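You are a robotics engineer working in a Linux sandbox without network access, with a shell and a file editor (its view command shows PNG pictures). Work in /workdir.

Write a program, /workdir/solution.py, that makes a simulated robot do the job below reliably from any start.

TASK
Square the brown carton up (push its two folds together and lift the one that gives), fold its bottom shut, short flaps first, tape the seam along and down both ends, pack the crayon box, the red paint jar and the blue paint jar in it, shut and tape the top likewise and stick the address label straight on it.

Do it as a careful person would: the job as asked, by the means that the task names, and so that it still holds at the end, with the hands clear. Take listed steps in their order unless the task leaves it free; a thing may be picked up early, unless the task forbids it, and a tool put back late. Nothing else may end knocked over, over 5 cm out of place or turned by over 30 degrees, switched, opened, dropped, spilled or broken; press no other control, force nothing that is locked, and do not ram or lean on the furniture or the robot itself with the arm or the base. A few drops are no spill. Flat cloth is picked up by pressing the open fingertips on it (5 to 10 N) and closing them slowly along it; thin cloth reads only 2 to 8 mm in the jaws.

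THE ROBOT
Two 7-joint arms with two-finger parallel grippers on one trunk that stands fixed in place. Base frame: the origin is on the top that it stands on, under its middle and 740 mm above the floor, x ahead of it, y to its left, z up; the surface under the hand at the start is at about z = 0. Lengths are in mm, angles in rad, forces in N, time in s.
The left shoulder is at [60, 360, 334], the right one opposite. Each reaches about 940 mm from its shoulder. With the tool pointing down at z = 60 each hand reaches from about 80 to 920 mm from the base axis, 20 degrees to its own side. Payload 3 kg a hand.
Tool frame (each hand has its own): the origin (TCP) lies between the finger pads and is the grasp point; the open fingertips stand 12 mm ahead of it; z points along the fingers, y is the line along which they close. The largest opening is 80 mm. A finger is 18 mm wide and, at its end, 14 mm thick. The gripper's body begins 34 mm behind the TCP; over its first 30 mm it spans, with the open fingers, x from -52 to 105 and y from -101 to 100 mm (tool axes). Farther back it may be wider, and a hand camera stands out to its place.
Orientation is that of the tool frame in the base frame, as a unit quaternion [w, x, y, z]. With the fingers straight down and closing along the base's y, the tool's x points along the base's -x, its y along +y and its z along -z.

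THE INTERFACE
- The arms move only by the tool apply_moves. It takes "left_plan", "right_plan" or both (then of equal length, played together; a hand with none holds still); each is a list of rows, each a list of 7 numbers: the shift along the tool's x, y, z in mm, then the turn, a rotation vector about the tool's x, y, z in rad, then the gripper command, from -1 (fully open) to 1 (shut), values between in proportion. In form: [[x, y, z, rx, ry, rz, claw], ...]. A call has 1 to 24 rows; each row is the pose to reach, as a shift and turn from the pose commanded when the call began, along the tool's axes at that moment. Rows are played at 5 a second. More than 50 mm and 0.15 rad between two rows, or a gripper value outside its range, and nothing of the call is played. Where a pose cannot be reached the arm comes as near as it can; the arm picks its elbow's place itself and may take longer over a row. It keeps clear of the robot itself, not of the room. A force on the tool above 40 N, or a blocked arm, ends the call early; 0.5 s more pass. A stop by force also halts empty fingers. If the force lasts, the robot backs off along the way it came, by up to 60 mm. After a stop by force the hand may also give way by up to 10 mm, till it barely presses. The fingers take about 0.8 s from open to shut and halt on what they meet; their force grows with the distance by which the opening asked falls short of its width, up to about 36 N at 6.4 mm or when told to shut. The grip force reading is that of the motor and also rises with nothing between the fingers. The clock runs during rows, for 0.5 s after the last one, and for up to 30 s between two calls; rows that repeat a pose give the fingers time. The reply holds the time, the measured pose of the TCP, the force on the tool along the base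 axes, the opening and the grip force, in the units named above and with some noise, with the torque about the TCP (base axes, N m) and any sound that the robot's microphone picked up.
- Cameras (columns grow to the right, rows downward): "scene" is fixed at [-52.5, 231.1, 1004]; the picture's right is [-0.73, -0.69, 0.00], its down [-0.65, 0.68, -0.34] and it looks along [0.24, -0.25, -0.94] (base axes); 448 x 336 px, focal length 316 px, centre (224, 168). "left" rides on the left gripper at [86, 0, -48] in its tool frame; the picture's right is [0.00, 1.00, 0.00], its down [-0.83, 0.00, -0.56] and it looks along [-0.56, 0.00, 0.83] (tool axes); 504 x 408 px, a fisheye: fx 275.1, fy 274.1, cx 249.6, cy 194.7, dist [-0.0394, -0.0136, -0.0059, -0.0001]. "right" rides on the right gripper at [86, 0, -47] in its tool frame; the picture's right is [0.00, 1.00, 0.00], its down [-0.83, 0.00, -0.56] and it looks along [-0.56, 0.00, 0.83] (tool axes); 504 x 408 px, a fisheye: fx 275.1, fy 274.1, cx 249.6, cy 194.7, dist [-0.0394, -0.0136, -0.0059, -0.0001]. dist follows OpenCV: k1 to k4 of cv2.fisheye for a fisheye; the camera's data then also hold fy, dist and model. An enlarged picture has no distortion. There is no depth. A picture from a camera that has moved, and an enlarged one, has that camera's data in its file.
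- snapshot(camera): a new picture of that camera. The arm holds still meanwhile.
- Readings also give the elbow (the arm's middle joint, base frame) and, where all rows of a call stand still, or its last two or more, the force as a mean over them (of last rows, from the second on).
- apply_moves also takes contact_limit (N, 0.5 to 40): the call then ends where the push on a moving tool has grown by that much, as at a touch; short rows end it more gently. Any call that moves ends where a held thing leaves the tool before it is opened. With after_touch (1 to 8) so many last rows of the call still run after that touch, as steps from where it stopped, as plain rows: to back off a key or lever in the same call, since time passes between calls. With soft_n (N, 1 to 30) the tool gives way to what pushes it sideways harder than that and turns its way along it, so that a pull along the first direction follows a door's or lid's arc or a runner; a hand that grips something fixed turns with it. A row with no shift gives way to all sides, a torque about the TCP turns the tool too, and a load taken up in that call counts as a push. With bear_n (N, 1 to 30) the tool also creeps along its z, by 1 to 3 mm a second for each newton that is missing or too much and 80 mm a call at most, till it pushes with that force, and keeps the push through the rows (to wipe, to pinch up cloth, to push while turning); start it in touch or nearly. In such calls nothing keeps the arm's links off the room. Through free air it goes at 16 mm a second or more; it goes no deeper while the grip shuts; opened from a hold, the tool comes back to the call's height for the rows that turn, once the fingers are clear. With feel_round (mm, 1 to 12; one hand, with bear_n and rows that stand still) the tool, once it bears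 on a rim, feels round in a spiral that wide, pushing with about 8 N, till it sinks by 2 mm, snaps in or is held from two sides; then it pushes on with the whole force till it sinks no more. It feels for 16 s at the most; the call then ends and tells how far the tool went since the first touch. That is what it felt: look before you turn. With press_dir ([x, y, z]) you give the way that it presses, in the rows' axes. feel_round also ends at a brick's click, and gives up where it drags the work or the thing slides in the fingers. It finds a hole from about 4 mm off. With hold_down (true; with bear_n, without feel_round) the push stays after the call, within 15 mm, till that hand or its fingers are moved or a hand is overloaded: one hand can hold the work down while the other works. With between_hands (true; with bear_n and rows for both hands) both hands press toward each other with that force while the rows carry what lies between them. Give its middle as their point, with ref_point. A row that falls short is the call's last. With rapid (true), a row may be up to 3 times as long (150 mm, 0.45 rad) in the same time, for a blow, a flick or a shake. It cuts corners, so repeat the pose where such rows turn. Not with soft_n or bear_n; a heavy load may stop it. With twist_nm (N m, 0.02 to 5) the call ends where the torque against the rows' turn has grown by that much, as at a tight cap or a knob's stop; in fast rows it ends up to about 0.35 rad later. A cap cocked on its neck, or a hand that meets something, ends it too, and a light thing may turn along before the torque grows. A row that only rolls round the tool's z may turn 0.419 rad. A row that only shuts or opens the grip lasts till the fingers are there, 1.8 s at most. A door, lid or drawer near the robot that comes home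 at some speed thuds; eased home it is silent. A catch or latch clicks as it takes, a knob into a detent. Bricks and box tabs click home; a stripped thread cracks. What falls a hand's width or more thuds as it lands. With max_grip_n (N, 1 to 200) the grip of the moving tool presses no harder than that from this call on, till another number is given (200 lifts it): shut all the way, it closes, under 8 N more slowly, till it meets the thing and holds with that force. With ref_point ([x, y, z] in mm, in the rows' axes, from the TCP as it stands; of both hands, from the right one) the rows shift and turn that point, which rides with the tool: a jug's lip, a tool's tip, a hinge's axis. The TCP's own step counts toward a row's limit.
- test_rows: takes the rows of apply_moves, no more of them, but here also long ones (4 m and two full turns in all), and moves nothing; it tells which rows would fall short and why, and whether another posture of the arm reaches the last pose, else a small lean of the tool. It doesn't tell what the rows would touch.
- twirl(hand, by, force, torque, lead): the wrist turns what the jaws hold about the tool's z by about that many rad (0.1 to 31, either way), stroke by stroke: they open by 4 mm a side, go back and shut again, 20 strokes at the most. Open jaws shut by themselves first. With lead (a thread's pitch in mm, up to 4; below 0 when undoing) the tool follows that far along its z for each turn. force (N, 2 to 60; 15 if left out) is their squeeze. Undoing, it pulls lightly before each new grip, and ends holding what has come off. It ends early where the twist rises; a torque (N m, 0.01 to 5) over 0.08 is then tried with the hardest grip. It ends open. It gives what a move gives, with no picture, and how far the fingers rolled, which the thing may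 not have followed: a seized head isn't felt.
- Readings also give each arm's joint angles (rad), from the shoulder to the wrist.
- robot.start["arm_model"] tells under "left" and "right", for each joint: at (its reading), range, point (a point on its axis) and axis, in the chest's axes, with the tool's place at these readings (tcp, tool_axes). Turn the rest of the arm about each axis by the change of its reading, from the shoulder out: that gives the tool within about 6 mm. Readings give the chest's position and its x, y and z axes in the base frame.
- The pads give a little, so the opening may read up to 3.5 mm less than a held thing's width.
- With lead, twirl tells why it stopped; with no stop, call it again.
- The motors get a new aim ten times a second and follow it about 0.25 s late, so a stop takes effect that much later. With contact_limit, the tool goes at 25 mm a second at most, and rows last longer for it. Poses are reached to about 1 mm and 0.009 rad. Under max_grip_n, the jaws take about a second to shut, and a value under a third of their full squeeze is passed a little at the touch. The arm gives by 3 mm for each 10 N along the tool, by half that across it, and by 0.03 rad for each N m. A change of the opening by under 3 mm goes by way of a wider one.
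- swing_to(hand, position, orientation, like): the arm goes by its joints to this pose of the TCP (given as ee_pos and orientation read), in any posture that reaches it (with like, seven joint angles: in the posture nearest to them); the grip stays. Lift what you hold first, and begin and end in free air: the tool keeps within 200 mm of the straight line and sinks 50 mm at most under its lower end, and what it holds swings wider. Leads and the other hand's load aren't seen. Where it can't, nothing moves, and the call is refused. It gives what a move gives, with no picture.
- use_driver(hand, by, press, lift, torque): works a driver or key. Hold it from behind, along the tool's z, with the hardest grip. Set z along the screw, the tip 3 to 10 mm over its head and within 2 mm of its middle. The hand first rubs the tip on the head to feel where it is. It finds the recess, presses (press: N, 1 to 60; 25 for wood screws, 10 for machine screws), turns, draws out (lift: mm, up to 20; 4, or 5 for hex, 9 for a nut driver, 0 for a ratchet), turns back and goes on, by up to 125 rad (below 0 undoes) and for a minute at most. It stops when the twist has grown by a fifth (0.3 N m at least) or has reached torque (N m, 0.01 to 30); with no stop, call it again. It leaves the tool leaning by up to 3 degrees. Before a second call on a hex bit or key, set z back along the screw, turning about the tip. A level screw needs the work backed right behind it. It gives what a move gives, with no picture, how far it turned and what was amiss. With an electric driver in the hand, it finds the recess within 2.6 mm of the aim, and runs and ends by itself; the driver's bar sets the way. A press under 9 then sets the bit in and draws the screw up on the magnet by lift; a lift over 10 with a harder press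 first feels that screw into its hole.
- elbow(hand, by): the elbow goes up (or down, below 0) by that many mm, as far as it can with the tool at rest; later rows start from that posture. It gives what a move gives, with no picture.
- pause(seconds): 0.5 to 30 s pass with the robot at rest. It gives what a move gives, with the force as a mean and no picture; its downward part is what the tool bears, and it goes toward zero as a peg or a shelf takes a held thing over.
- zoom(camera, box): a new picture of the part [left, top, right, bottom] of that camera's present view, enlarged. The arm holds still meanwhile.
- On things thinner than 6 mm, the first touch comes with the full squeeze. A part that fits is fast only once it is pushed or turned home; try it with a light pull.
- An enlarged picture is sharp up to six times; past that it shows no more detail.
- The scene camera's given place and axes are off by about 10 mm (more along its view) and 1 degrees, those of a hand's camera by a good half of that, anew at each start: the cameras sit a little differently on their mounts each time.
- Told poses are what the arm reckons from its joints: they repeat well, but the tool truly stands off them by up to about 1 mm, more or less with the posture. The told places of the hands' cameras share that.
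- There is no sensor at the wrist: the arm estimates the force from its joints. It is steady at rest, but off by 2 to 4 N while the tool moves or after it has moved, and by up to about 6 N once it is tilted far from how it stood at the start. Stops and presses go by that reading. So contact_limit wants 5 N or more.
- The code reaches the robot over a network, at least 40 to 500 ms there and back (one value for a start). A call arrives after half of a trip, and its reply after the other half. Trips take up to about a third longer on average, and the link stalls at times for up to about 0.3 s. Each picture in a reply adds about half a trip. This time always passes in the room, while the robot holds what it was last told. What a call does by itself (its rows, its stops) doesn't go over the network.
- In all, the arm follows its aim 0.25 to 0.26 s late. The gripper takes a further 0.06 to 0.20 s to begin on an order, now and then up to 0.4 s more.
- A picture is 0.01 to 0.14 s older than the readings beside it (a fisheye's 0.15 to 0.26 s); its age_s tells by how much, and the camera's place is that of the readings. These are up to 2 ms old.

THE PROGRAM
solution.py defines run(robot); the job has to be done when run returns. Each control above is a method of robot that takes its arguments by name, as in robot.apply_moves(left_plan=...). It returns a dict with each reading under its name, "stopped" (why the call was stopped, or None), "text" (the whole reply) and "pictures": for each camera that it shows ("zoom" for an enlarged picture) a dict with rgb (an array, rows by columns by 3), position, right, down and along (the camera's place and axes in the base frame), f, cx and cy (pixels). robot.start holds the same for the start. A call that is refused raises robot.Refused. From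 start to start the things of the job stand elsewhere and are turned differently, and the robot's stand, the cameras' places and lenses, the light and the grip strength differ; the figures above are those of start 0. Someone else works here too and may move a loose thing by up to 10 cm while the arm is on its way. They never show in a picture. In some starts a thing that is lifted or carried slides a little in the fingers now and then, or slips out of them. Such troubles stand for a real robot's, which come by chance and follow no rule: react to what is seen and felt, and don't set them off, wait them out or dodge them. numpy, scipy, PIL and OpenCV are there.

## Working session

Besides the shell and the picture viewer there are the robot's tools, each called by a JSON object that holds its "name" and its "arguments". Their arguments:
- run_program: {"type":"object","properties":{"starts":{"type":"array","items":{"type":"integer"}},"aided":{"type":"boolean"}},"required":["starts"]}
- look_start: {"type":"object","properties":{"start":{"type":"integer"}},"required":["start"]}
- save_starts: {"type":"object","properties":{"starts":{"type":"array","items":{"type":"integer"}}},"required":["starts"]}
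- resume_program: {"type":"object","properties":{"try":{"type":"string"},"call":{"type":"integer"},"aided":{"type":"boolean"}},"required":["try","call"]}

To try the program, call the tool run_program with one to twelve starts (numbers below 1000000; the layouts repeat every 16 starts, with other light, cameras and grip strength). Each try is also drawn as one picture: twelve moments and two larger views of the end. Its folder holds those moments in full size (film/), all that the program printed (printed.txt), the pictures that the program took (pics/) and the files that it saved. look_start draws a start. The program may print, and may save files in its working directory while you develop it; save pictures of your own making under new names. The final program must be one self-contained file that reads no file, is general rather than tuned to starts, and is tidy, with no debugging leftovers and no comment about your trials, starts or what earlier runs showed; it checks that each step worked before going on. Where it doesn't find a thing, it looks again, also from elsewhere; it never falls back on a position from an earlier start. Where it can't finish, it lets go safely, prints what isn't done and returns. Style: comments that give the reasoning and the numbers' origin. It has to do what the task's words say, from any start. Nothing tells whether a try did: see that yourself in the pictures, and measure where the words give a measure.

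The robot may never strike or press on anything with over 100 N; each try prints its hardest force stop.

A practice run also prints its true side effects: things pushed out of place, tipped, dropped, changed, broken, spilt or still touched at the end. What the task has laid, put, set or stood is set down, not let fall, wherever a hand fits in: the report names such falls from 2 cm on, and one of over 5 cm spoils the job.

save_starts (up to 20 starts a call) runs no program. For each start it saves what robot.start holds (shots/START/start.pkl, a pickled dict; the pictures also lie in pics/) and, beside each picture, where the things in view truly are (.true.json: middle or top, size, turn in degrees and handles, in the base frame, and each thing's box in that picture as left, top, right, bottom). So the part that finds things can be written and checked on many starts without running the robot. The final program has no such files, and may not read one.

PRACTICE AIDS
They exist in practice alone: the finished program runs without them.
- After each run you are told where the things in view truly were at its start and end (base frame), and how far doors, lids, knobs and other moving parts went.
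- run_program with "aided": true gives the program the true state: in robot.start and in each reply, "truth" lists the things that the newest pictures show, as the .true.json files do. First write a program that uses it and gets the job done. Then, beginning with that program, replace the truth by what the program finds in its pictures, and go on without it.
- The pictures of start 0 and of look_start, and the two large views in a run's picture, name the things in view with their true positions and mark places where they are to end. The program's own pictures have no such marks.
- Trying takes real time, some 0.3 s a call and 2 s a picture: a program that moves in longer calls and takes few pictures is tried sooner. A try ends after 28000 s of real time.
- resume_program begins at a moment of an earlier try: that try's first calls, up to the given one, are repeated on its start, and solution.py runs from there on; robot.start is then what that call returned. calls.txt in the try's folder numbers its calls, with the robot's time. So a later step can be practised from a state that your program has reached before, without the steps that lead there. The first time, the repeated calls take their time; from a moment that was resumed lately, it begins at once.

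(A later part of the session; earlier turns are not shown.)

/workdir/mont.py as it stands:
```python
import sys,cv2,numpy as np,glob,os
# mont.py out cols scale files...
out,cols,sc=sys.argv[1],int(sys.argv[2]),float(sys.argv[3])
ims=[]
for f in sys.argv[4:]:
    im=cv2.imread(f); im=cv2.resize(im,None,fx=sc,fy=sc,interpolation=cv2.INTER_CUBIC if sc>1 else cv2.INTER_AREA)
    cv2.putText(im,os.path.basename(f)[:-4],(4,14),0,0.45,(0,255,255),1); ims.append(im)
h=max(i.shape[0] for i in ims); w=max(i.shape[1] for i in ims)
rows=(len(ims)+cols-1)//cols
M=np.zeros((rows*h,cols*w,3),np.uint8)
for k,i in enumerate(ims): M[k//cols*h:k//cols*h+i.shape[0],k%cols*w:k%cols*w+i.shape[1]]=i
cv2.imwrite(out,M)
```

{"name": "run_program", "arguments": {"starts": [7,10,4,13,8], "aided": true}}

```text
start 7: the program ran to its end; ended at 1581 s after 755 calls; force stops 1, the hardest at 40 N; side effects: none; picture: runs/088_start7/film.png
truly, at the start (base frame, mm): crayon box middle [348.0, 145.0, 17.0], turned 21.0 degrees; brown carton inside top [81.0, -87.0, 74.0], turned -88.0 degrees; paint jar middle [278.0, 213.0, 26.0], turned 18.0 degrees; paint jar middle [364.0, 241.0, 26.0], turned 18.0 degrees; address label middle [27.0, 177.0, 75.0], turned -113.0 degrees; carton leaflet middle [492.0, -173.0, 133.0], turned -92.0 degrees; purple painting shirt middle [370.0, 541.0, 6.0], its own corners (two of the hem, then the upper outer ends) [[203.0, 310.0, 8.0], [536.0, 310.0, 3.0], [622.0, 655.0, 3.0], [118.0, 655.0, 8.0]], the middle of its top edge [370.0, 744.0, 6.0], 100% lying open; orange painting shirt middle [330.0, 541.0, 2.0], its own corners (two of the hem, then the upper outer ends) [[163.0, 310.0, 2.0], [497.0, 310.0, 2.0], [582.0,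 656.0, 2.0], [78.0, 656.0, 3.0]], the middle of its top edge [330.0, 744.0, 2.0], 100% lying open; goods board middle [335.0, 184.0, 3.0], turned 18.0 degrees
truly, at the end (base frame, mm): brown carton middle [360.0, -22.0, 119.0], turned -87.0 degrees; crayon box middle [348.0, 145.0, 17.0], turned 21.0 degrees; brown carton inside top [432.0, -19.0, 161.0], turned -87.0 degrees; paint jar middle [278.0, 213.0, 26.0], turned 18.0 degrees; paint jar middle [364.0, 241.0, 26.0], turned 18.0 degrees; red tape gun middle [513.0, -313.0, 49.0], turned 124.0 degrees; brown carton right wall middle [437.0, -122.0, 119.0], turned to 88.6 degrees (shut 90.0, open 0.0); brown carton right top flap middle [437.0, -122.0, 39.0], turned to 0.8 degrees (shut 90.0, open 0.0); brown carton back wall middle [504.0, -18.0, 119.0], turned to 91.4 degrees (shut 90.0, open 0.0); brown carton back bottom flap middle [468.0, -20.0, 167.0], turned to 90.3 degrees (shut 90.0, open 0.0); brown carton front bottom flap middle [396.0, -21.0, 167.0], turned to 90.3 degrees (shut 90.0, open 0.0); brown carton front top flap middle [360.0, -22.0, 35.0], turned to -0.3 degrees (shut 90.0, open 0.0); purple painting shirt middle [370.0, 541.0, 6.0], its own corners (two of the hem, then the upper outer ends) [[203.0, 310.0, 8.0], [536.0, 310.0, 3.0], [622.0, 655.0, 3.0], [118.0, 655.0, 8.0]], the middle of its top edge [370.0, 744.0, 6.0], 100% lying open; orange painting shirt middle [330.0, 541.0, 2.0], its own corners (two of the hem, then the upper outer ends) [[163.0, 310.0, 2.0], [497.0, 310.0, 2.0], [582.0, 656.0, 2.0], [78.0, 656.0, 3.0]], the middle of its top edge [330.0, 744.0, 2.0], 100% lying open; brown carton left bottom flap middle [428.0, 46.0, 163.0], turned to 90.0 degrees (shut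 90.0, open 0.0); brown carton left wall middle [427.0, 81.0, 119.0], turned to 88.6 degrees (shut 90.0, open 0.0)
truly, parts that move: brown carton back top flap turns from 90 (shut) to 0 (open) degrees: 0 at the start, 0 to 1.8 on the way, 1.6 at the end; brown carton front top flap turns from 90 (shut) to 0 (open) degrees: 0 at the start, -0.4 to 1.8 on the way, -0.3 at the end; brown carton left top flap turns from 90 (shut) to 0 (open) degrees: 0 at the start, 0 to 0.5 on the way, 0.3 at the end; brown carton back wall turns from 90 (shut) to 0 (open) degrees: 178 at the start, 45 to 178 on the way, 91.4 at the end; brown carton back bottom flap turns from 90 (shut) to 0 (open) degrees: 0 at the start, 0 to 90.4 on the way, 90.3 at the end; brown carton left wall turns from 90 (shut) to 0 (open) degrees: 2 at the start, 2 to 135 on the way, 88.6 at the end; brown carton right top flap turns from 90 (shut) to 0 (open) degrees: -0 at the start, -0 to 1.1 on the way, 0.8 at the end; brown carton left bottom flap turns from 90 (shut) to 0 (open) degrees: 0 at the start, 0 to 150.7 on the way, 90 at the end
Trying again, as the tape gun slid in the fingers.
Trying again, as the tape gun slid in the fingers.
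Trying again, as the tape gun slid in the fingers.
Trying again, as the tape gun was stopped.
Trying again, as the tape gun slipped out of the fingers.
Trying again, as the tape gun was stopped.
Trying again, as the tape gun was stopped.
Trying again, as the tape gun slipped out of the fingers.
Trying again, as the tape gun slipped out of the fingers.
Could not tape the bottom: the tape gun slipped out of the fingers.

start 10: the program ran to its end; ended at 849 s after 360 calls; force stops 0; side effects: none; picture: runs/088_start10/film.png
truly, at the start (base frame, mm): crayon box middle [214.0, 38.0, 17.0], turned -86.0 degrees; brown carton inside top [50.0, -184.0, 74.0], turned -86.0 degrees; paint jar middle [300.0, 84.0, 26.0], turned -89.0 degrees; paint jar middle [301.0, -6.0, 26.0], turned -89.0 degrees; address label middle [7.0, 149.0, 75.0], turned -105.0 degrees; carton leaflet middle [514.0, -176.0, 133.0], turned -97.0 degrees; red tape gun middle [172.0, -545.0, 29.0], turned 16.0 degrees; brown carton back top flap middle [184.0, -316.0, 11.0], turned to 0.0 degrees (shut 90.0, open 0.0)
truly, at the end (base frame, mm): brown carton middle [381.0, -137.0, 119.0], turned -74.0 degrees; crayon box middle [214.0, 38.0, 17.0], turned -86.0 degrees; brown carton inside top [450.0, -117.0, 161.0], turned -74.0 degrees; paint jar middle [300.0, 84.0, 26.0], turned -89.0 degrees; paint jar middle [301.0, -6.0, 26.0], turned -89.0 degrees; address label middle [7.0, 149.0, 75.0], turned -105.0 degrees; brown carton left bottom flap middle [432.0, -55.0, 163.0], turned to 90.0 degrees (shut 90.0, open 0.0); brown carton right bottom flap middle [469.0, -182.0, 163.0], turned to 90.0 degrees (shut 90.0, open 0.0); brown carton right wall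 middle [478.0, -217.0, 119.0], turned to 88.7 degrees (shut 90.0, open 0.0); brown carton left wall middle [423.0, -21.0, 119.0], turned to 88.7 degrees (shut 90.0, open 0.0); brown carton front bottom flap middle [415.0, -127.0, 167.0], turned to 90.3 degrees (shut 90.0, open 0.0); brown carton back bottom flap middle [486.0, -110.0, 167.0], turned to 90.3 degrees (shut 90.0, open 0.0); brown carton right top flap middle [478.0, -216.0, 39.0], turned to 0.8 degrees (shut 90.0, open 0.0); brown carton back wall middle [520.0, -100.0, 119.0], turned to 91.3 degrees (shut 90.0, open 0.0); brown carton left top flap middle [423.0, -21.0, 39.0], turned to 0.3 degrees (shut 90.0, open 0.0); brown carton front top flap middle [381.0, -137.0, 35.0], turned to -0.4 degrees (shut 90.0, open 0.0)
truly, parts that move: brown carton back top flap turns from 90 (shut) to 0 (open) degrees: 0 at the start, 0 to 1.2 on the way, 1.2 at the end; brown carton front top flap turns from 90 (shut) to 0 (open) degrees: 0 at the start, -0.6 to 1.1 on the way, -0.4 at the end; brown carton left top flap turns from 90 (shut) to 0 (open) degrees: 0 at the start, 0 to 0.4 on the way, 0.3 at the end; brown carton back wall turns from 90 (shut) to 0 (open) degrees: 178 at the start, 45 to 178 on the way, 91.3 at the end; brown carton left wall turns from 90 (shut) to 0 (open) degrees: 2 at the start, 2 to 135 on the way, 88.7 at the end; brown carton back bottom flap turns from 90 (shut) to 0 (open) degrees: 0 at the start, 0 to 90.4 on the way, 90.3 at the end; brown carton left bottom flap turns from 90 (shut) to 0 (open) degrees: 0 at the start, 0 to 150.5 on the way, 90 at the end; brown carton front bottom flap turns from 90 (shut) to 0 (open) degrees: 0 at the start, 0 to 90.4 on the way, 90.3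 at the end
Trying again, as the tape gun slid in the fingers.
Trying again, as the tape gun was stopped.

start 4: the program ran to its end; ended at 881 s after 351 calls; force stops 0; side effects: none; picture: runs/088_start4/film.png
truly, at the start (base frame, mm): crayon box middle [325.0, 256.0, 17.0], turned 179.0 degrees; brown carton inside top [68.0, -165.0, 74.0], turned -90.0 degrees; paint jar middle [364.0, 166.0, 26.0], turned 176.0 degrees; paint jar middle [274.0, 172.0, 26.0], turned 176.0 degrees; address label middle [22.0, 165.0, 75.0], turned -90.0 degrees; carton leaflet middle [510.0, -165.0, 133.0], turned -90.0 degrees; goods board middle [322.0, 214.0, 3.0], turned 176.0 degrees; purple painting shirt middle [370.0, 541.0, 6.0], its own corners (two of the hem, then the upper outer ends) [[203.0, 310.0, 8.0], [536.0, 310.0, 3.0], [622.0, 655.0, 3.0], [118.0, 655.0, 8.0]], the middle of its top edge [370.0, 744.0, 6.0], 100% lying open; orange painting shirt middle [330.0, 541.0, 2.0], its own corners (two of the hem, then the upper outer ends) [[163.0, 310.0, 2.0], [497.0, 310.0, 2.0], [582.0, 656.0, 2.0], [78.0, 656.0, 3.0]], the middle of its top edge [330.0, 744.0, 2.0], 100% lying open; brown carton left top flap middle [190.0, -135.0, 8.0], turned to 0.0 degrees (shut 90.0, open 0.0); brown carton front top flap middle [194.0, -165.0, 2.0], turned to 0.0 degrees (shut 90.0, open 0.0)
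truly, at the end (base frame, mm): brown carton middle [384.0, -145.0, 119.0], turned -74.0 degrees; crayon box middle [325.0, 256.0, 17.0], turned 179.0 degrees; brown carton inside top [453.0, -126.0, 161.0], turned -74.0 degrees; paint jar middle [364.0, 166.0, 26.0], turned 176.0 degrees; paint jar middle [274.0, 172.0, 26.0], turned 176.0 degrees; address label middle [22.0, 165.0, 75.0], turned -90.0 degrees; brown carton left bottom flap middle [435.0, -64.0, 163.0], turned to 90.0 degrees (shut 90.0, open 0.0); brown carton right bottom flap middle [472.0, -191.0, 163.0], turned to 90.0 degrees (shut 90.0, open 0.0); brown carton left wall middle [426.0, -30.0, 119.0], turned to 88.5 degrees (shut 90.0, open 0.0); brown carton right wall middle [481.0, -226.0, 119.0], turned to 88.5 degrees (shut 90.0, open 0.0); brown carton front bottom flap middle [418.0, -136.0, 167.0], turned to 90.3 degrees (shut 90.0, open 0.0); brown carton back bottom flap middle [489.0, -120.0, 167.0], turned to 90.3 degrees (shut 90.0, open 0.0); brown carton back wall middle [523.0, -110.0, 119.0], turned to 91.5 degrees (shut 90.0, open 0.0); brown carton left top flap middle [426.0, -30.0, 39.0], turned to 0.3 degrees (shut 90.0, open 0.0); brown carton right top flap middle [481.0, -226.0, 39.0], turned to -0.0 degrees (shut 90.0, open 0.0); brown carton front top flap middle [384.0, -146.0, 35.0], turned to -0.4 degrees (shut 90.0, open 0.0)
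truly, parts that move: brown carton left top flap turns from 90 (shut) to 0 (open) degrees: 0 at the start, 0 to 0.5 on the way, 0.3 at the end; brown carton front top flap turns from 90 (shut) to 0 (open) degrees: 0 at the start, -0.6 to 1.1 on the way, -0.4 at the end; brown carton back top flap turns from 90 (shut) to 0 (open) degrees: 0 at the start, 0 to 0.9 on the way, 0.6 at the end; brown carton back wall turns from 90 (shut) to 0 (open) degrees: 178 at the start, 45 to 178 on the way, 91.5 at the end; brown carton left wall turns from 90 (shut) to 0 (open) degrees: 2 at the start, 2 to 135 on the way, 88.5 at the end; brown carton back bottom flap turns from 90 (shut) to 0 (open) degrees: 0 at the start, 0 to 90.4 on the way, 90.3 at the end; brown carton front bottom flap turns from 90 (shut) to 0 (open) degrees: 0 at the start, 0 to 90.4 on the way, 90.3 at the end; brown carton left bottom flap turns from 90 (shut) to 0 (open) degrees: 0 at the start, 0 to 149.1 on the way, 90 at the end
Trying again, as the tape gun slid in the fingers.
Trying again, as the tape gun slid in the fingers.

start 13: the program ran to its end; ended at 830 s after 353 calls; force stops 0; side effects: none; picture: runs/088_start13/film.png
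truly, at the start (base frame, mm): crayon box middle [308.0, 177.0, 17.0], turned -179.0 degrees; brown carton inside top [85.0, -130.0, 74.0], turned -95.0 degrees; paint jar middle [350.0, 89.0, 26.0], turned 178.0 degrees; paint jar middle [260.0, 92.0, 26.0], turned 178.0 degrees; address label middle [41.0, 169.0, 75.0], turned -84.0 degrees; carton leaflet middle [499.0, -191.0, 133.0], turned -95.0 degrees; goods board middle [306.0, 135.0, 3.0], turned 178.0 degrees; brown carton back top flap middle [199.0, -280.0, 11.0], turned to 0.0 degrees (shut 90.0, open 0.0); brown carton front top flap middle [211.0, -141.0, 2.0], turned to 0.0 degrees (shut 90.0, open 0.0); brown carton left top flap middle [209.0, -110.0, 8.0], turned to 0.0 degrees (shut 90.0, open 0.0)
truly, at the end (base frame, mm): brown carton middle [385.0, -134.0, 119.0], turned -75.0 degrees; crayon box middle [308.0, 177.0, 17.0], turned -179.0 degrees; brown carton inside top [455.0, -116.0, 161.0], turned -75.0 degrees; paint jar middle [350.0, 89.0, 26.0], turned 178.0 degrees; paint jar middle [260.0, 92.0, 26.0], turned 178.0 degrees; address label middle [41.0, 169.0, 75.0], turned -84.0 degrees; brown carton left bottom flap middle [438.0, -52.0, 163.0], turned to 90.0 degrees (shut 90.0, open 0.0); brown carton right bottom flap middle [471.0, -180.0, 163.0], turned to 90.0 degrees (shut 90.0, open 0.0); brown carton right wall middle [481.0, -214.0, 119.0], turned to 90.2 degrees (shut 90.0, open 0.0); brown carton left wall middle [429.0, -17.0, 119.0], turned to 90.2 degrees (shut 90.0, open 0.0); brown carton front bottom flap middle [420.0, -125.0, 167.0], turned to 90.3 degrees (shut 90.0, open 0.0); brown carton back bottom flap middle [490.0, -106.0, 167.0], turned to 90.3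 degrees (shut 90.0, open 0.0); brown carton right top flap middle [480.0, -214.0, 39.0], turned to -0.0 degrees (shut 90.0, open 0.0); brown carton back wall middle [524.0, -97.0, 119.0], turned to 89.8 degrees (shut 90.0, open 0.0); brown carton left top flap middle [429.0, -17.0, 39.0], turned to 0.3 degrees (shut 90.0, open 0.0); brown carton front top flap middle [385.0, -134.0, 35.0], turned to -0.7 degrees (shut 90.0, open 0.0)
truly, parts that move: brown carton back top flap turns from 90 (shut) to 0 (open) degrees: 0 at the start, 0 to 0.5 on the way, 0.5 at the end; brown carton front top flap turns from 90 (shut) to 0 (open) degrees: 0 at the start, -1.1 to 1 on the way, -0.7 at the end; brown carton left top flap turns from 90 (shut) to 0 (open) degrees: 0 at the start, 0 to 0.5 on the way, 0.3 at the end; brown carton back wall turns from 90 (shut) to 0 (open) degrees: 178 at the start, 45 to 178 on the way, 89.8 at the end; brown carton left wall turns from 90 (shut) to 0 (open) degrees: 2 at the start, 2 to 135 on the way, 90.2 at the end; brown carton back bottom flap turns from 90 (shut) to 0 (open) degrees: 0 at the start, 0 to 90.4 on the way, 90.3 at the end; brown carton front bottom flap turns from 90 (shut) to 0 (open) degrees: 0 at the start, 0 to 90.4 on the way, 90.3 at the end; brown carton left bottom flap turns from 90 (shut) to 0 (open) degrees: 0 at the start, 0 to 149.3 on the way, 90 at the end
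Trying again, as the tape gun slid in the fingers.
Trying again, as the tape gun was stopped.

start 8: the program ran to its end; ended at 825 s after 354 calls; force stops 0; side effects: none; picture: runs/088_start8/film.png
truly, at the start (base frame, mm): crayon box middle [263.0, 108.0, 17.0], turned 88.0 degrees; brown carton inside top [68.0, -165.0, 74.0], turned -90.0 degrees; paint jar middle [173.0, 70.0, 26.0], turned 85.0 degrees; paint jar middle [180.0, 160.0, 26.0], turned 85.0 degrees; address label middle [22.0, 165.0, 75.0], turned -90.0 degrees; carton leaflet middle [510.0, -165.0, 133.0], turned -90.0 degrees; brown carton back top flap middle [194.0, -305.0, 11.0], turned to 0.0 degrees (shut 90.0, open 0.0); goods board middle [221.0, 111.0, 3.0], turned 85.0 degrees; red tape gun middle [170.0, -515.0, 29.0], turned 10.0 degrees; brown carton front top flap middle [194.0, -165.0, 2.0], turned to 0.0 degrees (shut 90.0, open 0.0)
truly, at the end (base frame, mm): brown carton middle [382.0, -139.0, 119.0], turned -74.0 degrees; crayon box middle [263.0, 108.0, 17.0], turned 88.0 degrees; brown carton inside top [451.0, -119.0, 161.0], turned -74.0 degrees; paint jar middle [173.0, 70.0, 26.0], turned 85.0 degrees; paint jar middle [180.0, 160.0, 26.0], turned 85.0 degrees; address label middle [22.0, 165.0, 75.0], turned -90.0 degrees; brown carton left bottom flap middle [432.0, -55.0, 163.0], turned to 90.0 degrees (shut 90.0, open 0.0); brown carton right bottom flap middle [469.0, -182.0, 163.0], turned to 90.0 degrees (shut 90.0, open 0.0); brown carton left wall middle [422.0, -21.0, 119.0], turned to 90.0 degrees (shut 90.0, open 0.0); brown carton right wall middle [480.0, -216.0, 119.0], turned to 90.0 degrees (shut 90.0, open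 0.0); brown carton front bottom flap middle [416.0, -129.0, 167.0], turned to 90.3 degrees (shut 90.0, open 0.0); brown carton back bottom flap middle [486.0, -108.0, 167.0], turned to 90.3 degrees (shut 90.0, open 0.0); brown carton back wall middle [520.0, -98.0, 119.0], turned to 90.0 degrees (shut 90.0, open 0.0); brown carton left top flap middle [422.0, -21.0, 39.0], turned to 0.3 degrees (shut 90.0, open 0.0); brown carton right top flap middle [479.0, -216.0, 39.0], turned to 1.3 degrees (shut 90.0, open 0.0); brown carton front top flap middle [382.0, -139.0, 35.0], turned to -0.4 degrees (shut 90.0, open 0.0)
truly, parts that move: brown carton back top flap turns from 90 (shut) to 0 (open) degrees: 0 at the start, 0 to 1.3 on the way, 1.3 at the end; brown carton front top flap turns from 90 (shut) to 0 (open) degrees: 0 at the start, -1.1 to 1 on the way, -0.4 at the end; brown carton left top flap turns from 90 (shut) to 0 (open) degrees: 0 at the start, 0 to 0.5 on the way, 0.3 at the end; brown carton back wall turns from 90 (shut) to 0 (open) degrees: 178 at the start, 45 to 178 on the way, 90 at the end; brown carton left wall turns from 90 (shut) to 0 (open) degrees: 2 at the start, 2 to 135 on the way, 90 at the end; brown carton back bottom flap turns from 90 (shut) to 0 (open) degrees: 0 at the start, 0 to 90.4 on the way, 90.3 at the end; brown carton front bottom flap turns from 90 (shut) to 0 (open) degrees: 0 at the start, 0 to 90.4 on the way, 90.3 at the end; brown carton left bottom flap turns from 90 (shut) to 0 (open) degrees: 0 at the start, 0 to 148.3 on the way, 90 at the end
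Trying again, as the tape gun slid in the fingers.
Trying again, as the tape did not unroll.
```

```bash
cd /workdir; cp final_087.py solution.py; python3 lg.py 088_start7 1 | sed -n '/INJECT/,$p' | grep -v "route\|TEXT taken\|holding\|refused\|choices\|leaflet 100" | sed 's/ q \[[^]]*\]//; s/ err \[[^]]*\]//; s/ tape > lay_tape//; s/ tilt.*//' | grep -v "spot tape gun\|held tape" | cut -c1-135 | head -75
```

```text
166 s5 INJECT 3
167 s5 TEXT heard: rip
168 s5 TEXT heard: snap
170 s5 hub 0.00 [-7.00 11.5 2.00]
172 s5 FAILED the tape gun slid in the fingers > roll > check_grip > break_off
176 s5 hub 0.02 [-11.2 -0.25 1.25]
180 s5 swing right [503.1 -448.4 446.7] off 0.29 None
199 s5 fallen carton 2 (0.88 0.81)
201 s5 spot carton 16 sup 0.88 [449.2 -112.0] 103.9 moved 0.25 ERR [0.43 -0.36] 0.06 z 119.0
204 s5 swing right [456.5 -457.2 126.4] off 0.47 None
210 s5 take tape gun 22.0
211 s5 hub 0.97 [-1.25 -4.25 3.75]
221 s5 swing right [521.7 -415.9 269.1] off 0.15 None
223 s5 spot carton 16 sup 0.78 [448.8 -113.0] 104.2 moved 1.12 ERR [1.27 -1.09] -0.18 z 119.0
227 s5 hub 0.97 [-1.75 -2.00 3.00]
230 s5 hub 0.97 [-1.75 -1.25 2.75]
232 s5 TEXT heard: rip
232 s5 press (-108 -34 50) [0.00 0.00 0.00] 0.06 [-8.08 -0.95 -5.00] 22.0
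232 s5 INJECT 4
233 s5 TEXT heard: rip
234 s5 TEXT heard: snap
236 s5 hub 0.03 [12.0 8.50 0.25]
238 s5 FAILED the tape gun slid in the fingers > roll > check_grip > break_off
242 s5 hub 0.02 [-17.8 0.00 1.25]
263 s5 fallen carton 2 (0.89 0.79)
265 s5 spot carton 16 sup 0.89 [447.0 -90.7] 104.5 moved 0.79 ERR [1.08 -0.80] 0.46 z 119.0
273 s5 take tape gun 22.0
274 s5 hub 0.97 [-0.50 -3.25 2.00]
286 s5 spot carton 16 sup 0.76 [446.5 -91.7] 105.1 moved 1.12 ERR [1.91 -1.55] -0.15 z 119.0
290 s5 hub 0.97 [-0.50 -2.50 2.50]
293 s5 hub 0.97 [-0.75 -1.00 2.25]
295 s5 TEXT heard: rip
295 s5 press (-108 -34 50) [0.00 0.00 0.00] 0.33 [-8.96 -1.72 -4.80] 22.0
296 s5 TEXT heard: rip, rip
297 s5 hub 0.00 [10.8 6.25 0.25]
299 s5 TEXT heard: rip
299 s5 FAILED the tape gun slid in the fingers > roll > check_grip > break_off
303 s5 hub 0.08 [-5.75 -11.0 -0.50]
305 s5 TEXT heard: snap
325 s5 fallen carton 2 (0.65 0.96)
327 s5 spot carton 16 sup 0.98 [447.5 -89.0] 105.0 moved 0.35 ERR [0.97 -0.26] -0.03 z 119.0
336 s5 take tape gun 22.0
337 s5 hub 0.97 [-0.25 -4.00 2.50]
346 s5 swing right [514.8 -410.8 324.1] off 0.15 None
348 s5 swing right [525.3 -391.1 269.0] off 0.15 None
350 s5 spot carton 16 sup 0.92 [447.0 -89.5] 104.9 moved 0.71 ERR [1.32 -0.87] 0.10 z 119.0
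354 s5 hub 0.97 [-1.00 -1.25 2.25]
357 s5 hub 0.90 [0.00 1.25 0.25]
359 s5 TEXT heard: rip
359 s5 press (-108 -34 50) [0.00 0.00 0.00] -0.43 [-9.65 -1.26 -4.10] 22.0
360 s5 TEXT heard: rip
361 s5 hub 0.97 [-0.25 -1.00 3.00]
362 s5 rolled (-99 17 72) [-98.2 0.11 17.5] [-1.06 -1.27 -5.90] (rip)
363 s5 TEXT heard: rip
363 s5 press (-93 8 76) [0.00 0.00 0.00] -1.91 [-2.65 -0.64 6.50] 22.0
364 s5 press (-93 8 76) [0.00 0.00 1.53] -0.33 [-0.89 -1.42 2.60] 22.0
365 s5 TEXT heard: rip, rip
366 s5 hub 0.97 [-0.25 -0.50 0.75]
367 s5 rolled (-40 8 88) [-37.4 -1.04 14.0] [-3.41 -0.75 7.90] (rip rip)
372 s5 TEXT heard: rip, rip, rip
373 s5 TEXT right hand out of reach, approached as far as the arm can: row 21 (row 21: the arm would meet the other arm; short by 7.0 m
373 s5 TEXT heard: rip, rip
374 s5 TEXT right hand out of reach, approached as far as the arm can: row 1 (row 1: the arm would meet the other arm; short by 9.0 mm 
374 s5 FAILED the tape gun was stopped > roll > lead > break_off
378 s5 hub 0.97 [0.25 -3.00 3.75]
380 s5 TEXT heard: snap
400 s5 fallen carton 2 (0.69 0.96)
402 s5 spot carton 16 sup 0.96 [448.5 -88.2] 104.9 moved 0.56 ERR [0.60 -0.68] 0.10 z 119.0
410 s5 take tape gun 22.0
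411 s5 hub 0.97 [-1.75 -4.00 3.50]
419 s5 swing right [567.4 -473.1 299.4] off 0.34 None
421 s5 swing right [568.3 -406.5 245.7] off 0.53 None
424 s5 swing right [521.2 -391.3 227.6] off 0.50 stopped (right hand): the held thing left the tool
425 s5 lost? 0.00
426 s5 FAILED the tape gun slipped out of the fingers > travel > go_to > swing > check_hold
```

```bash
cd /workdir; cmp solution.py final_087.py && echo same; grep -n "def mend_place" -A32 src/g_*.py; grep -n "def bring_to_taping" -A40 src/*.py; grep -n "mend_place" src/*.py; diff -r src src_087 | head -80
```

```text
same
322:    def mend_place(self):
323-        """A mishap in taping may have shifted the carton from where the arms can work on it."""
324-        if gap(self.carton.T, TAPING_PLACE)[0] > 70:
325-            self.bring_to_taping()
326-            self.park("left")
327-
328-    def turn_over(self):
329-        """Two quarter turns, or what is left of them, to a place with room for the spread flaps."""
330-        def rolls(place):
331-            if self.carton.shape["lower"]:
332-                return [(self.carton.T, place, SHUT if self.carton.shape["quarters"] else None)]
333-            halfway = between(self.carton.T, place, 0.9)
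334-            return [(self.carton.T, halfway, HALF_WIDE), (halfway, place, SHUT)]
335-
336-        if not self.carton.shape["lower"]:
337-            self.mend_place()
338-        places = [moved(PACKING_PLACE, vec(x, y, 0)) for x, y in ((0, 0), (10, -15), (10, -45), (10, -80), (-18, 10))]
339-        for _, goal, height in rolls(self.best_place(places, Carton(lower=90, short=-130, long=-100).marked, rolls)):
340-            self.carry(goal, height)
341-
342-    # -------------------------------------------------------------- flaps
343-
344-    def fold(self, kind, last, stays, hold=0, **limit):
345-        """Push both flaps of a kind toward the angle `last` and hold them there for some seconds,
346-        after which they spring back to about `stays`. Tells whether they went far enough for that."""
347-        way = np.sign(last - self.carton.shape[kind])
348-        first = self.carton.shape[kind] - 14 * way
349-
350-        def with_way_in(path, beside):
351-            """The finger comes down well outside a flap that leans outward, and then goes under it."""
352-            return [moved(path[0], beside + Z * 80), moved(path[0], beside)] + path
353-
354-        def paths(T):
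src/g_carton.py:314:    def bring_to_taping(self):
src/g_carton.py-315-        """Stand the carton at the taping place, with a quarter turn if it lies on its side. Walls
src/g_carton.py-316-        that are askew will turn back by half of that when the short flaps press them square."""
src/g_carton.py-317-        height = ON_FLAPS if self.carton.shape["quarters"] else None
src/g_carton.py-318-        place = TAPING_PLACE @ flat_pose(0, 0, min(90 - self.carton.shape["walls"], 12) / 2 * DEG)
src/g_carton.py-319-        places = [moved(place, vec(x, y, 0)) for x, y in ((0, 0), (-8, 0), (-5, -18), (12, -15), (22, -25))]
src/g_carton.py-320-        self.carry(self.best_place(places, Carton().marked, lambda T: [(self.carton.T, T, height)]), height)
src/g_carton.py-321-
src/g_carton.py-322-    def mend_place(self):
src/g_carton.py-323-        """A mishap in taping may have shifted the carton from where the arms can work on it."""
src/g_carton.py-324-        if gap(self.carton.T, TAPING_PLACE)[0] > 70:
src/g_carton.py-325-            self.bring_to_taping()
src/g_carton.py-326-            self.park("left")
src/g_carton.py-327-
src/g_carton.py-328-    def turn_over(self):
src/g_carton.py-329-        """Two quarter turns, or what is left of them, to a place with room for the spread flaps."""
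src/g_carton.py-330-        def rolls(place):
src/g_carton.py-331-            if self.carton.shape["lower"]:
src/g_carton.py-332-                return [(self.carton.T, place, SHUT if self.carton.shape["quarters"] else None)]
src/g_carton.py-333-            halfway = between(self.carton.T, place, 0.9)
src/g_carton.py-334-            return [(self.carton.T, halfway, HALF_WIDE), (halfway, place, SHUT)]
src/g_carton.py-335-
src/g_carton.py-336-        if not self.carton.shape["lower"]:
src/g_carton.py-337-            self.mend_place()
src/g_carton.py-338-        places = [moved(PACKING_PLACE, vec(x, y, 0)) for x, y in ((0, 0), (10, -15), (10, -45), (10, -80), (-18, 10))]
src/g_carton.py-339-        for _, goal, height in rolls(self.best_place(places, Carton(lower=90, short=-130, long=-100).marked, rolls)):
src/g_carton.py-340-            self.carry(goal, height)
src/g_carton.py-341-
src/g_carton.py-342-    # -------------------------------------------------------------- flaps
src/g_carton.py-343-
src/g_carton.py-344-    def fold(self, kind, last, stays, hold=0, **limit):
src/g_carton.py-345-        """Push both flaps of a kind toward the angle `last` and hold them there for some seconds,
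src/g_carton.py-346-        after which they spring back to about `stays`. Tells whether they went far enough for that."""
src/g_carton.py-347-        way = np.sign(last - self.carton.shape[kind])
src/g_carton.py-348-        first = self.carton.shape[kind] - 14 * way
src/g_carton.py-349-
src/g_carton.py-350-        def with_way_in(path, beside):
src/g_carton.py-351-            """The finger comes down well outside a flap that leans outward, and then goes under it."""
src/g_carton.py-352-            return [moved(path[0], beside + Z * 80), moved(path[0], beside)] + path
src/g_carton.py-353-
src/g_carton.py-354-        def paths(T):
src/g_carton.py:322:    def mend_place(self):
src/g_carton.py:337:            self.mend_place()
src/h_tape.py:166:            self.mend_place()
diff -r src/e_things.py src_087/e_things.py
95,96c95,96
<     stand on its roll and nose, on its roll and handle, or on its back, and is then taken by handle
<     or roll, whichever is higher. With the plate upward, it needs two quarter turns."""
---
>     stand on its roll and nose, on its roll and handle, or on its back. With the plate upward, it
>     needs two quarter turns."""
101c101
<              Rest(tail, (47, -27, 27), Z, 53, turn(X, 40 * DEG) @ tail),
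---
>              Rest(tail, (-58, -19, 27), Z, 35, turn(X, 40 * DEG) @ tail),
diff -r src/i_job.py src_087/i_job.py
109,115d108
<     def search(self, thing, hands, reach=240, spin=90):
<         """The leaflet is so light that a mishap of the right hand may have shifted it unfelt."""
<         super().search(thing, hands, reach, spin)
<         if thing is not self.leaflet and "right" in hands and gap(self.leaflet.T, LEAFLET_ASIDE)[0] < 200:
<             views = self.look("right", at(LEAFLET_ASIDE, (-230, -215, 400)), self.leaflet.middle())
<             self.spot(self.leaflet, views, (16, 6), (100, 25))
< 
```

```bash
cd /workdir; python3 lg.py 088_start7 1 426 755 | grep "put right\|take\|FAILED\|leaflet" | head -40; ls -d */087_* 087_* 2>/dev/null | head -20; cat lg.py | head -20
```

```text
426 s FAILED the tape gun slipped out of the fingers tape > lay_tape > travel > go_to > swing > check_hold
438 s spot leaflet 16 sup 0.44 [512.2 -856.5] -89.4 moved 20.5 ERR [9.48 -0.35] 1.38 z 133.0
438 s spot leaflet 100 sup 0.98 [514.0 -867.2] -88.5 moved 31.2 ERR [-1.23 -1.96] 0.47 z 133.0
442 s put right tape gun 2 False
454 s spot leaflet 16 sup 0.98 [513.7 -867.0] -88.5 moved 0.34 ERR [-1.00 -1.72] 0.54 z 133.0
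458 s take tape gun 22.0
480 s spot leaflet 16 sup 0.98 [514.0 -866.7] -88.5 moved 0.37 ERR [-0.73 -1.97] 0.47 z 133.0
482 s put right tape gun 2 True
488 s take tape gun 22.0
508 s spot leaflet 16 sup 0.98 [513.2 -866.2] -88.5 moved 0.89 ERR [-0.24 -1.24] 0.54 z 133.0
510 s put right tape gun 1 True
515 s take tape gun 34.2
531 s spot leaflet 16 sup 0.98 [513.7 -866.7] -88.5 moved 0.71 ERR [-0.75 -1.72] 0.54 z 133.0
539 s take tape gun 22.0
576 s FAILED the tape gun was stopped tape > lay_tape > roll > lead > break_off
615 s take tape gun 22.0
654 s FAILED the tape gun was stopped tape > lay_tape > roll > lead > break_off
668 s FAILED the tape gun slipped out of the fingers tape > lay_tape > put_gun > travel > go_to > swing > check_hold
680 s spot leaflet 16 sup 0.98 [520.2 -873.7] -89.9 moved 9.55 ERR [-0.70 -1.25] 0.86 z 133.0
681 s choices right 299 (-19 leaflet@(4, 32)/5)
683 s put right tape gun 0 True
689 s take tape gun 22.0
705 s spot leaflet 16 sup 0.98 [518.2 -875.8] -89.4 moved 2.88 ERR [-0.78 -1.24] 0.38 z 133.0
712 s take tape gun 22.0
717 s FAILED the tape gun slipped out of the fingers tape > lay_tape > take_gun > move > move_both > faulty > follow > check_hold
729 s spot leaflet 16 sup 0.98 [518.0 -875.7] -89.3 moved 0.25 ERR [-0.75 -0.99] 0.31 z 133.0
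738 s take tape gun 22.0
746 s FAILED the tape gun slipped out of the fingers tape > lay_tape > travel > go_to > swing > check_hold
runs/087_start242
runs/087_start243
runs/087_start244
runs/087_start245
runs/087_start246
runs/087_start247
runs/087_start248
runs/087_start249
runs/087_start250
runs/087_start251
runs/087_start252
runs/087_start253
import sys,re,glob
# lg.py RUNPREFIX [level]: compact log; level 0 = only oddities
lv=int(sys.argv[2]) if len(sys.argv)>2 else 0
lo,hi=(int(sys.argv[3]),int(sys.argv[4])) if len(sys.argv)>4 else (0,9999)
for d in sorted(glob.glob(f'runs/{sys.argv[1]}' + ('' if 'start' in sys.argv[1] else '*'))):
    print('==',d); prev=None; step=''; n=0
    for l in open(d+'/log.txt').read().splitlines():
        if l.startswith('  ') and lv<2: continue
        m=re.match(r'\s*#(\d+) (.*)',l)
        if m: n=int(m[1])
        if not lo<=n<=hi or 'head pan' in l or 'hardest press' in l or 'TEXT taken' in l: continue
        b=m[2] if m else l
        if b.startswith('STEP'):
            step=b.split()[1]
            if not lv: continue
        if not lv:
            if b.startswith('spot'):
                sup=float(re.search(r'sup (\S+)',b)[1]); e=re.search(r'ERR \[(\S+) (\S+)\] (\S+)',b); mv=float(re.search(r'moved (\S+)',b)[1])
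                if sup>0.68 and (mv<12 or step in '0 1 18'.split()) and (not e or abs(float(e[1]))+abs(float(e[2]))<4.5 and (abs(float(e[3]))<2.5 or 'jar' in b)): continue
            elif re.match(r'calibrated|take|table|edges|span|squeeze|holding|press|rolled|held|tape (left|right|-?1)|hub 0.[789]|lie|walls|overfold|sound .True True True|TEXT heard: (rip|snap)|STATE|fold.*None|item at',b) and not 'thud' in b: continue
```

```bash
cd /workdir; sed -n 150,215p src/h_tape.py; grep -n "TAPING_PLACE" src/*.py; ls runs/087_start242 runs/087_start242/film; python3 lg.py 088_start7 1 530 660 | cut -c1-200 | head -70
```

```text
            if MOCK: return True  #DEV
            return "rip" in self.heard

        def closing(T):
            return [[(self.top(T) @ P, opening) for P, opening in closing_path(camera)] for camera in (1, -1)]

        def at_edge(lean):
            edge = self.top() @ placed(down(-np.pi / 2, lean * DEG), (9, 0, TIP), (55, -65, 0))
            return [moved(edge, Z * 30), moved(edge, -Z * 7.5)]     # 17 N, or the gun turns the carton

        first, second = TO_NEAR_WALL + NEAR_WALL + NEAR_CORNER + TOP_BEGIN, TOP_REST + FAR_WALL + CUT + AWAY
        beside = {"skip": [self.carton], "other": False, "least": -6}
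        self.park("left")
        if arm.held:
            self.put_gun(GUN_ASIDE)     # to take it anew after a mishap
            self.find_as([{"long": HALF_SHUT}, {"long": 90}])       # a scrap of tape may hold the flaps
            self.mend_place()
        self.take_gun()
        self.grip("left", 80)
        self.travel("right", poses(first + second), **beside)
        holding = self.reach_for(self.carton, "left", closing, extra=[self.swept("right", poses(first))], **beside)
        self.move("left", *holding[:2], speed=90)
        self.move("left", *holding[2:], speed=40)
        log("holding", self.arm["left"].force)  #DEV
        unloaded = arm.width
        for P in poses(TO_NEAR_WALL):
            self.move("right", P, speed=70)
            check_grip(7)
        sound = [roll(NEAR_WALL + NEAR_CORNER, press(NEAR_WALL, X, 6.5))]
        offset = press(TOP_BEGIN, -Z, 3.5)
        if not roll(TOP_BEGIN, offset):
            break_off("the tape did not unroll")
        # This much tape holds the flaps, so the left hand can clear the seam and hold the top's edge.
        self.carton.reshape(long=90)
        edges = [at_edge(lean) for lean in (40, 37, 33)]
        beside.update(extra=[self.swept("right", poses(second))], least=-40)    # a begun strip must be ended
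        ways = self.choices("left", edges, **beside)
        holding = edges[ways[0].number if ways else -1]
        self.move("left", moved(self.arm["left"].aim, Z * 30), (holding[0], 70))
        self.travel("left", holding, **beside)
        self.move("left", holding[1], speed=30)
        log("holding", self.arm["left"].force)  #DEV
        sound.append(roll(TOP_REST, offset))
        offset = press(FAR_WALL, -X, 6.5)
        sound.append(roll(FAR_WALL, offset))
        self.heard = []
        for P in poses(CUT, offset):
            if "snap" not in self.heard:
                self.move("right", P, speed=30)
        self.move("right", *poses(AWAY), speed=70)
        self.move("left", holding[0])
        self.park("left")
        log("sound", sound)  #DEV
        return sound

    def tape_shows(self):
        """Whether orange tape is seen on the near wall, all along the top and on the far wall: each
        hand looks at its own end, and compares the middle of the seam with the bare card beside it."""
        views = [view for hand, end in END.items()
                 for view in self.look(hand, at(self.top(), (end * 230, 30, 190)), at(self.top(), (end * 70, 0, 0)))]
        if len(views) < 2 or not self.spot(self.carton, views, (30, 12), (130, 45)):
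            return [False] * 3

        def taped(view, T, along):
            tint = view.colour(grid(T, along, vec(-48, -42, -12, 0, 12, 42, 48)), view.logarithms()) @ ORANGE
            log("tape", 1, (tint[2:5].mean(0) - np.median(tint[[0, 1, 5, 6]], 0)).round(1).tolist())  #DEV
src/g_carton.py:6:TAPING_PLACE = flat_pose(457, -146, 104 * DEG)
src/g_carton.py:318:        place = TAPING_PLACE @ flat_pose(0, 0, min(90 - self.carton.shape["walls"], 12) / 2 * DEG)
src/g_carton.py:324:        if gap(self.carton.T, TAPING_PLACE)[0] > 70:
runs/087_start242:
calls.txt
film
film.png
pics
printed.txt
solution.py

runs/087_start242/film:
00_0s.png
01_27s.png
02_99s.png
03_135s.png
04_205s.png
05_288s.png
06_359s.png
07_496s.png
08_611s.png
09_755s.png
10_1036s.png
11_1134s.png
== runs/088_start7
531 s spot leaflet 16 sup 0.98 [513.7 -866.7] -88.5 moved 0.71 ERR [-0.75 -1.72] 0.54 z 133.0
536 s spot tape gun 16 sup 0.78 [410.0 -501.1] 28.9 moved 3.33 ERR [3.16 -0.47] 1.10 z 29.0
539 s take tape gun 22.0
540 s hub 0.97 [-1.00 -2.75 3.50]
541 s held tape gun [3.67 -0.87 28.7] 30.0 1 w 22.0
542 s route tape gun 5 stray 88 len 450 rad 3.53 y -657 -391 x 526 z 269 cpu 293
543 s swing right [392.8 -649.6 157.0] q [-0.48 -0.02 -0.25 2.65 0.55 0.43 1.02] off 0.20 None
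545 s swing right [462.2 -629.8 195.6] q [-0.91 -0.02 0.20 2.70 -0.62 -0.04 1.22] off 0.32 None
549 s swing right [526.1 -389.9 269.6] q [-1.91 1.11 1.34 2.53 -2.05 -0.12 1.32] off 0.16 None
552 s spot carton 16 sup 0.88 [448.0 -89.0] 104.8 moved 0.90 ERR [1.32 -0.87] 0.22 z 119.0 tilt 90
554 s holding [-1.90 -0.70 7.50]
556 s hub 0.88 [0.25 1.75 0.00]
557 s held tape gun [2.42 -2.08 28.9] 107.0 89 w 22.0
559 s hub 0.88 [0.50 1.00 0.75]
560 s held tape gun [2.85 -2.14 29.3] 107.0 89 w 22.0
561 s TEXT heard: rip
561 s press (-108 -34 50) [0.00 0.00 0.00] -0.51 [-10.1 -0.33 -3.80] 22.0
562 s TEXT heard: rip
563 s hub 0.97 [0.75 -1.25 3.50]
564 s held tape gun [3.78 -2.03 28.5] 108.0 89 w 22.0
564 s rolled (-99 17 72) [-98.0 0.25 17.3] [-1.59 -1.34 -5.60] (rip)
565 s TEXT heard: rip
565 s press (-93 8 76) [0.00 0.00 0.00] -2.59 [-2.50 -1.62 5.10] 22.0
566 s press (-93 8 76) [0.00 0.00 2.08] -0.73 [-1.37 -0.88 1.00] 22.0
567 s TEXT heard: rip, rip
568 s hub 0.97 [0.75 -1.50 3.00]
569 s held tape gun [3.78 -1.77 28.5] 114.0 90 w 22.0
569 s rolled (-40 8 88) [-37.9 -1.11 14.7] [-2.81 -1.22 6.70] (rip rip)
573 s holding [-3.90 2.00 17.0]
574 s TEXT heard: rip, rip
575 s TEXT right hand out of reach, approached as far as the arm can: row 21 (row 21: the arm would meet the other arm; short by 7.0 mm and 0.035 rad)
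575 s TEXT heard: rip, rip
576 s TEXT right hand out of reach, approached as far as the arm can: row 1 (row 1: the arm would meet the other arm; short by 9.0 mm and 0.0 rad)
576 s FAILED the tape gun was stopped tape > lay_tape > roll > lead > break_off
580 s hub 0.97 [1.00 -1.75 3.25]
581 s held tape gun [3.18 -1.47 28.8] -77.0 89 w 22.0
581 s route tape gun 6 stray 90 len 988 rad 5.13 y -641 151 x 423 z 338 cpu 301
582 s TEXT heard: snap
594 s spot tape gun 16 sup 0.94 [251.5 -551.7] 9.63 moved 2.24 ERR [1.63 0.43] 0.37 z 29.0
604 s fallen carton 2 (0.68 0.96)
606 s spot carton 16 sup 0.96 [449.8 -87.7] 105.5 moved 0.35 ERR [0.66 -0.44] -0.51 z 119.0 tilt 90
608 s swing right [539.5 -427.4 210.3] q [-0.67 0.03 0.28 2.53 1.50 0.97 0.30] off 0.18 None
612 s spot tape gun 16 sup 0.93 [251.5 -551.5] 10.00 moved 0.20 ERR [1.56 0.23] 0.00 z 29.0
615 s take tape gun 22.0
616 s hub 0.97 [-0.75 -3.75 3.00]
617 s held tape gun [3.17 -1.79 29.0] 10.0 1 w 22.0
619 s route tape gun 6 stray 87 len 711 rad 5.19 y -633 -389 x 530 z 382 cpu 315
622 s swing right [365.8 -549.6 191.6] q [-1.56 -0.30 1.55 2.79 1.91 -0.30 -0.17] off 0.23 None
630 s spot carton 16 sup 0.87 [449.8 -88.5] 105.1 moved 0.75 ERR [1.87 -0.76] -0.15 z 119.0 tilt 90
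632 s holding [-2.90 2.20 4.70]
634 s hub 0.89 [0.50 1.25 0.25]
635 s held tape gun [3.27 -1.42 28.7] 107.0 89 w 22.0
637 s hub 0.89 [-0.50 1.50 -0.00]
638 s held tape gun [2.25 -1.56 29.0] 107.0 89 w 22.0
639 s TEXT heard: rip
639 s press (-108 -34 50) [0.00 0.00 0.00] -0.76 [-10.3 -1.35 -3.90] 22.0
640 s TEXT heard: rip
641 s hub 0.97 [1.50 -1.00 3.00]
642 s held tape gun [3.73 -1.80 29.4] 109.0 89 w 22.0
642 s rolled (-99 17 72) [-98.6 0.47 17.0] [-1.65 -1.52 -5.60] (rip)
643 s TEXT heard: rip
643 s press (-93 8 76) [0.00 0.00 0.00] -2.13 [-2.77 -1.43 6.40] 22.0
644 s press (-93 8 76) [0.00 0.00 1.71] -0.41 [-2.90 -1.91 1.30] 22.0
645 s TEXT heard: rip, rip
646 s hub 0.90 [0.00 0.00 0.25]
647 s held tape gun [3.32 -1.43 28.6] 118.0 89 w 22.0
647 s rolled (-40 8 88) [-37.8 0.04 14.3] [-3.48 -1.75 6.40] (rip rip)
651 s holding [-3.50 5.20 18.0]
652 s TEXT heard: rip, rip
```

```bash
cd /workdir; python3 mont.py v/m.png 4 0.6 $(for s in 242 243 244 245 246 247 248 249 250 251 252 253; do ls runs/087_start$s/film/* | tail -1; done); python3 -c "
from PIL import Image; print(Image.open('v/m.png').size)"
```

```text
(1536, 720)
```

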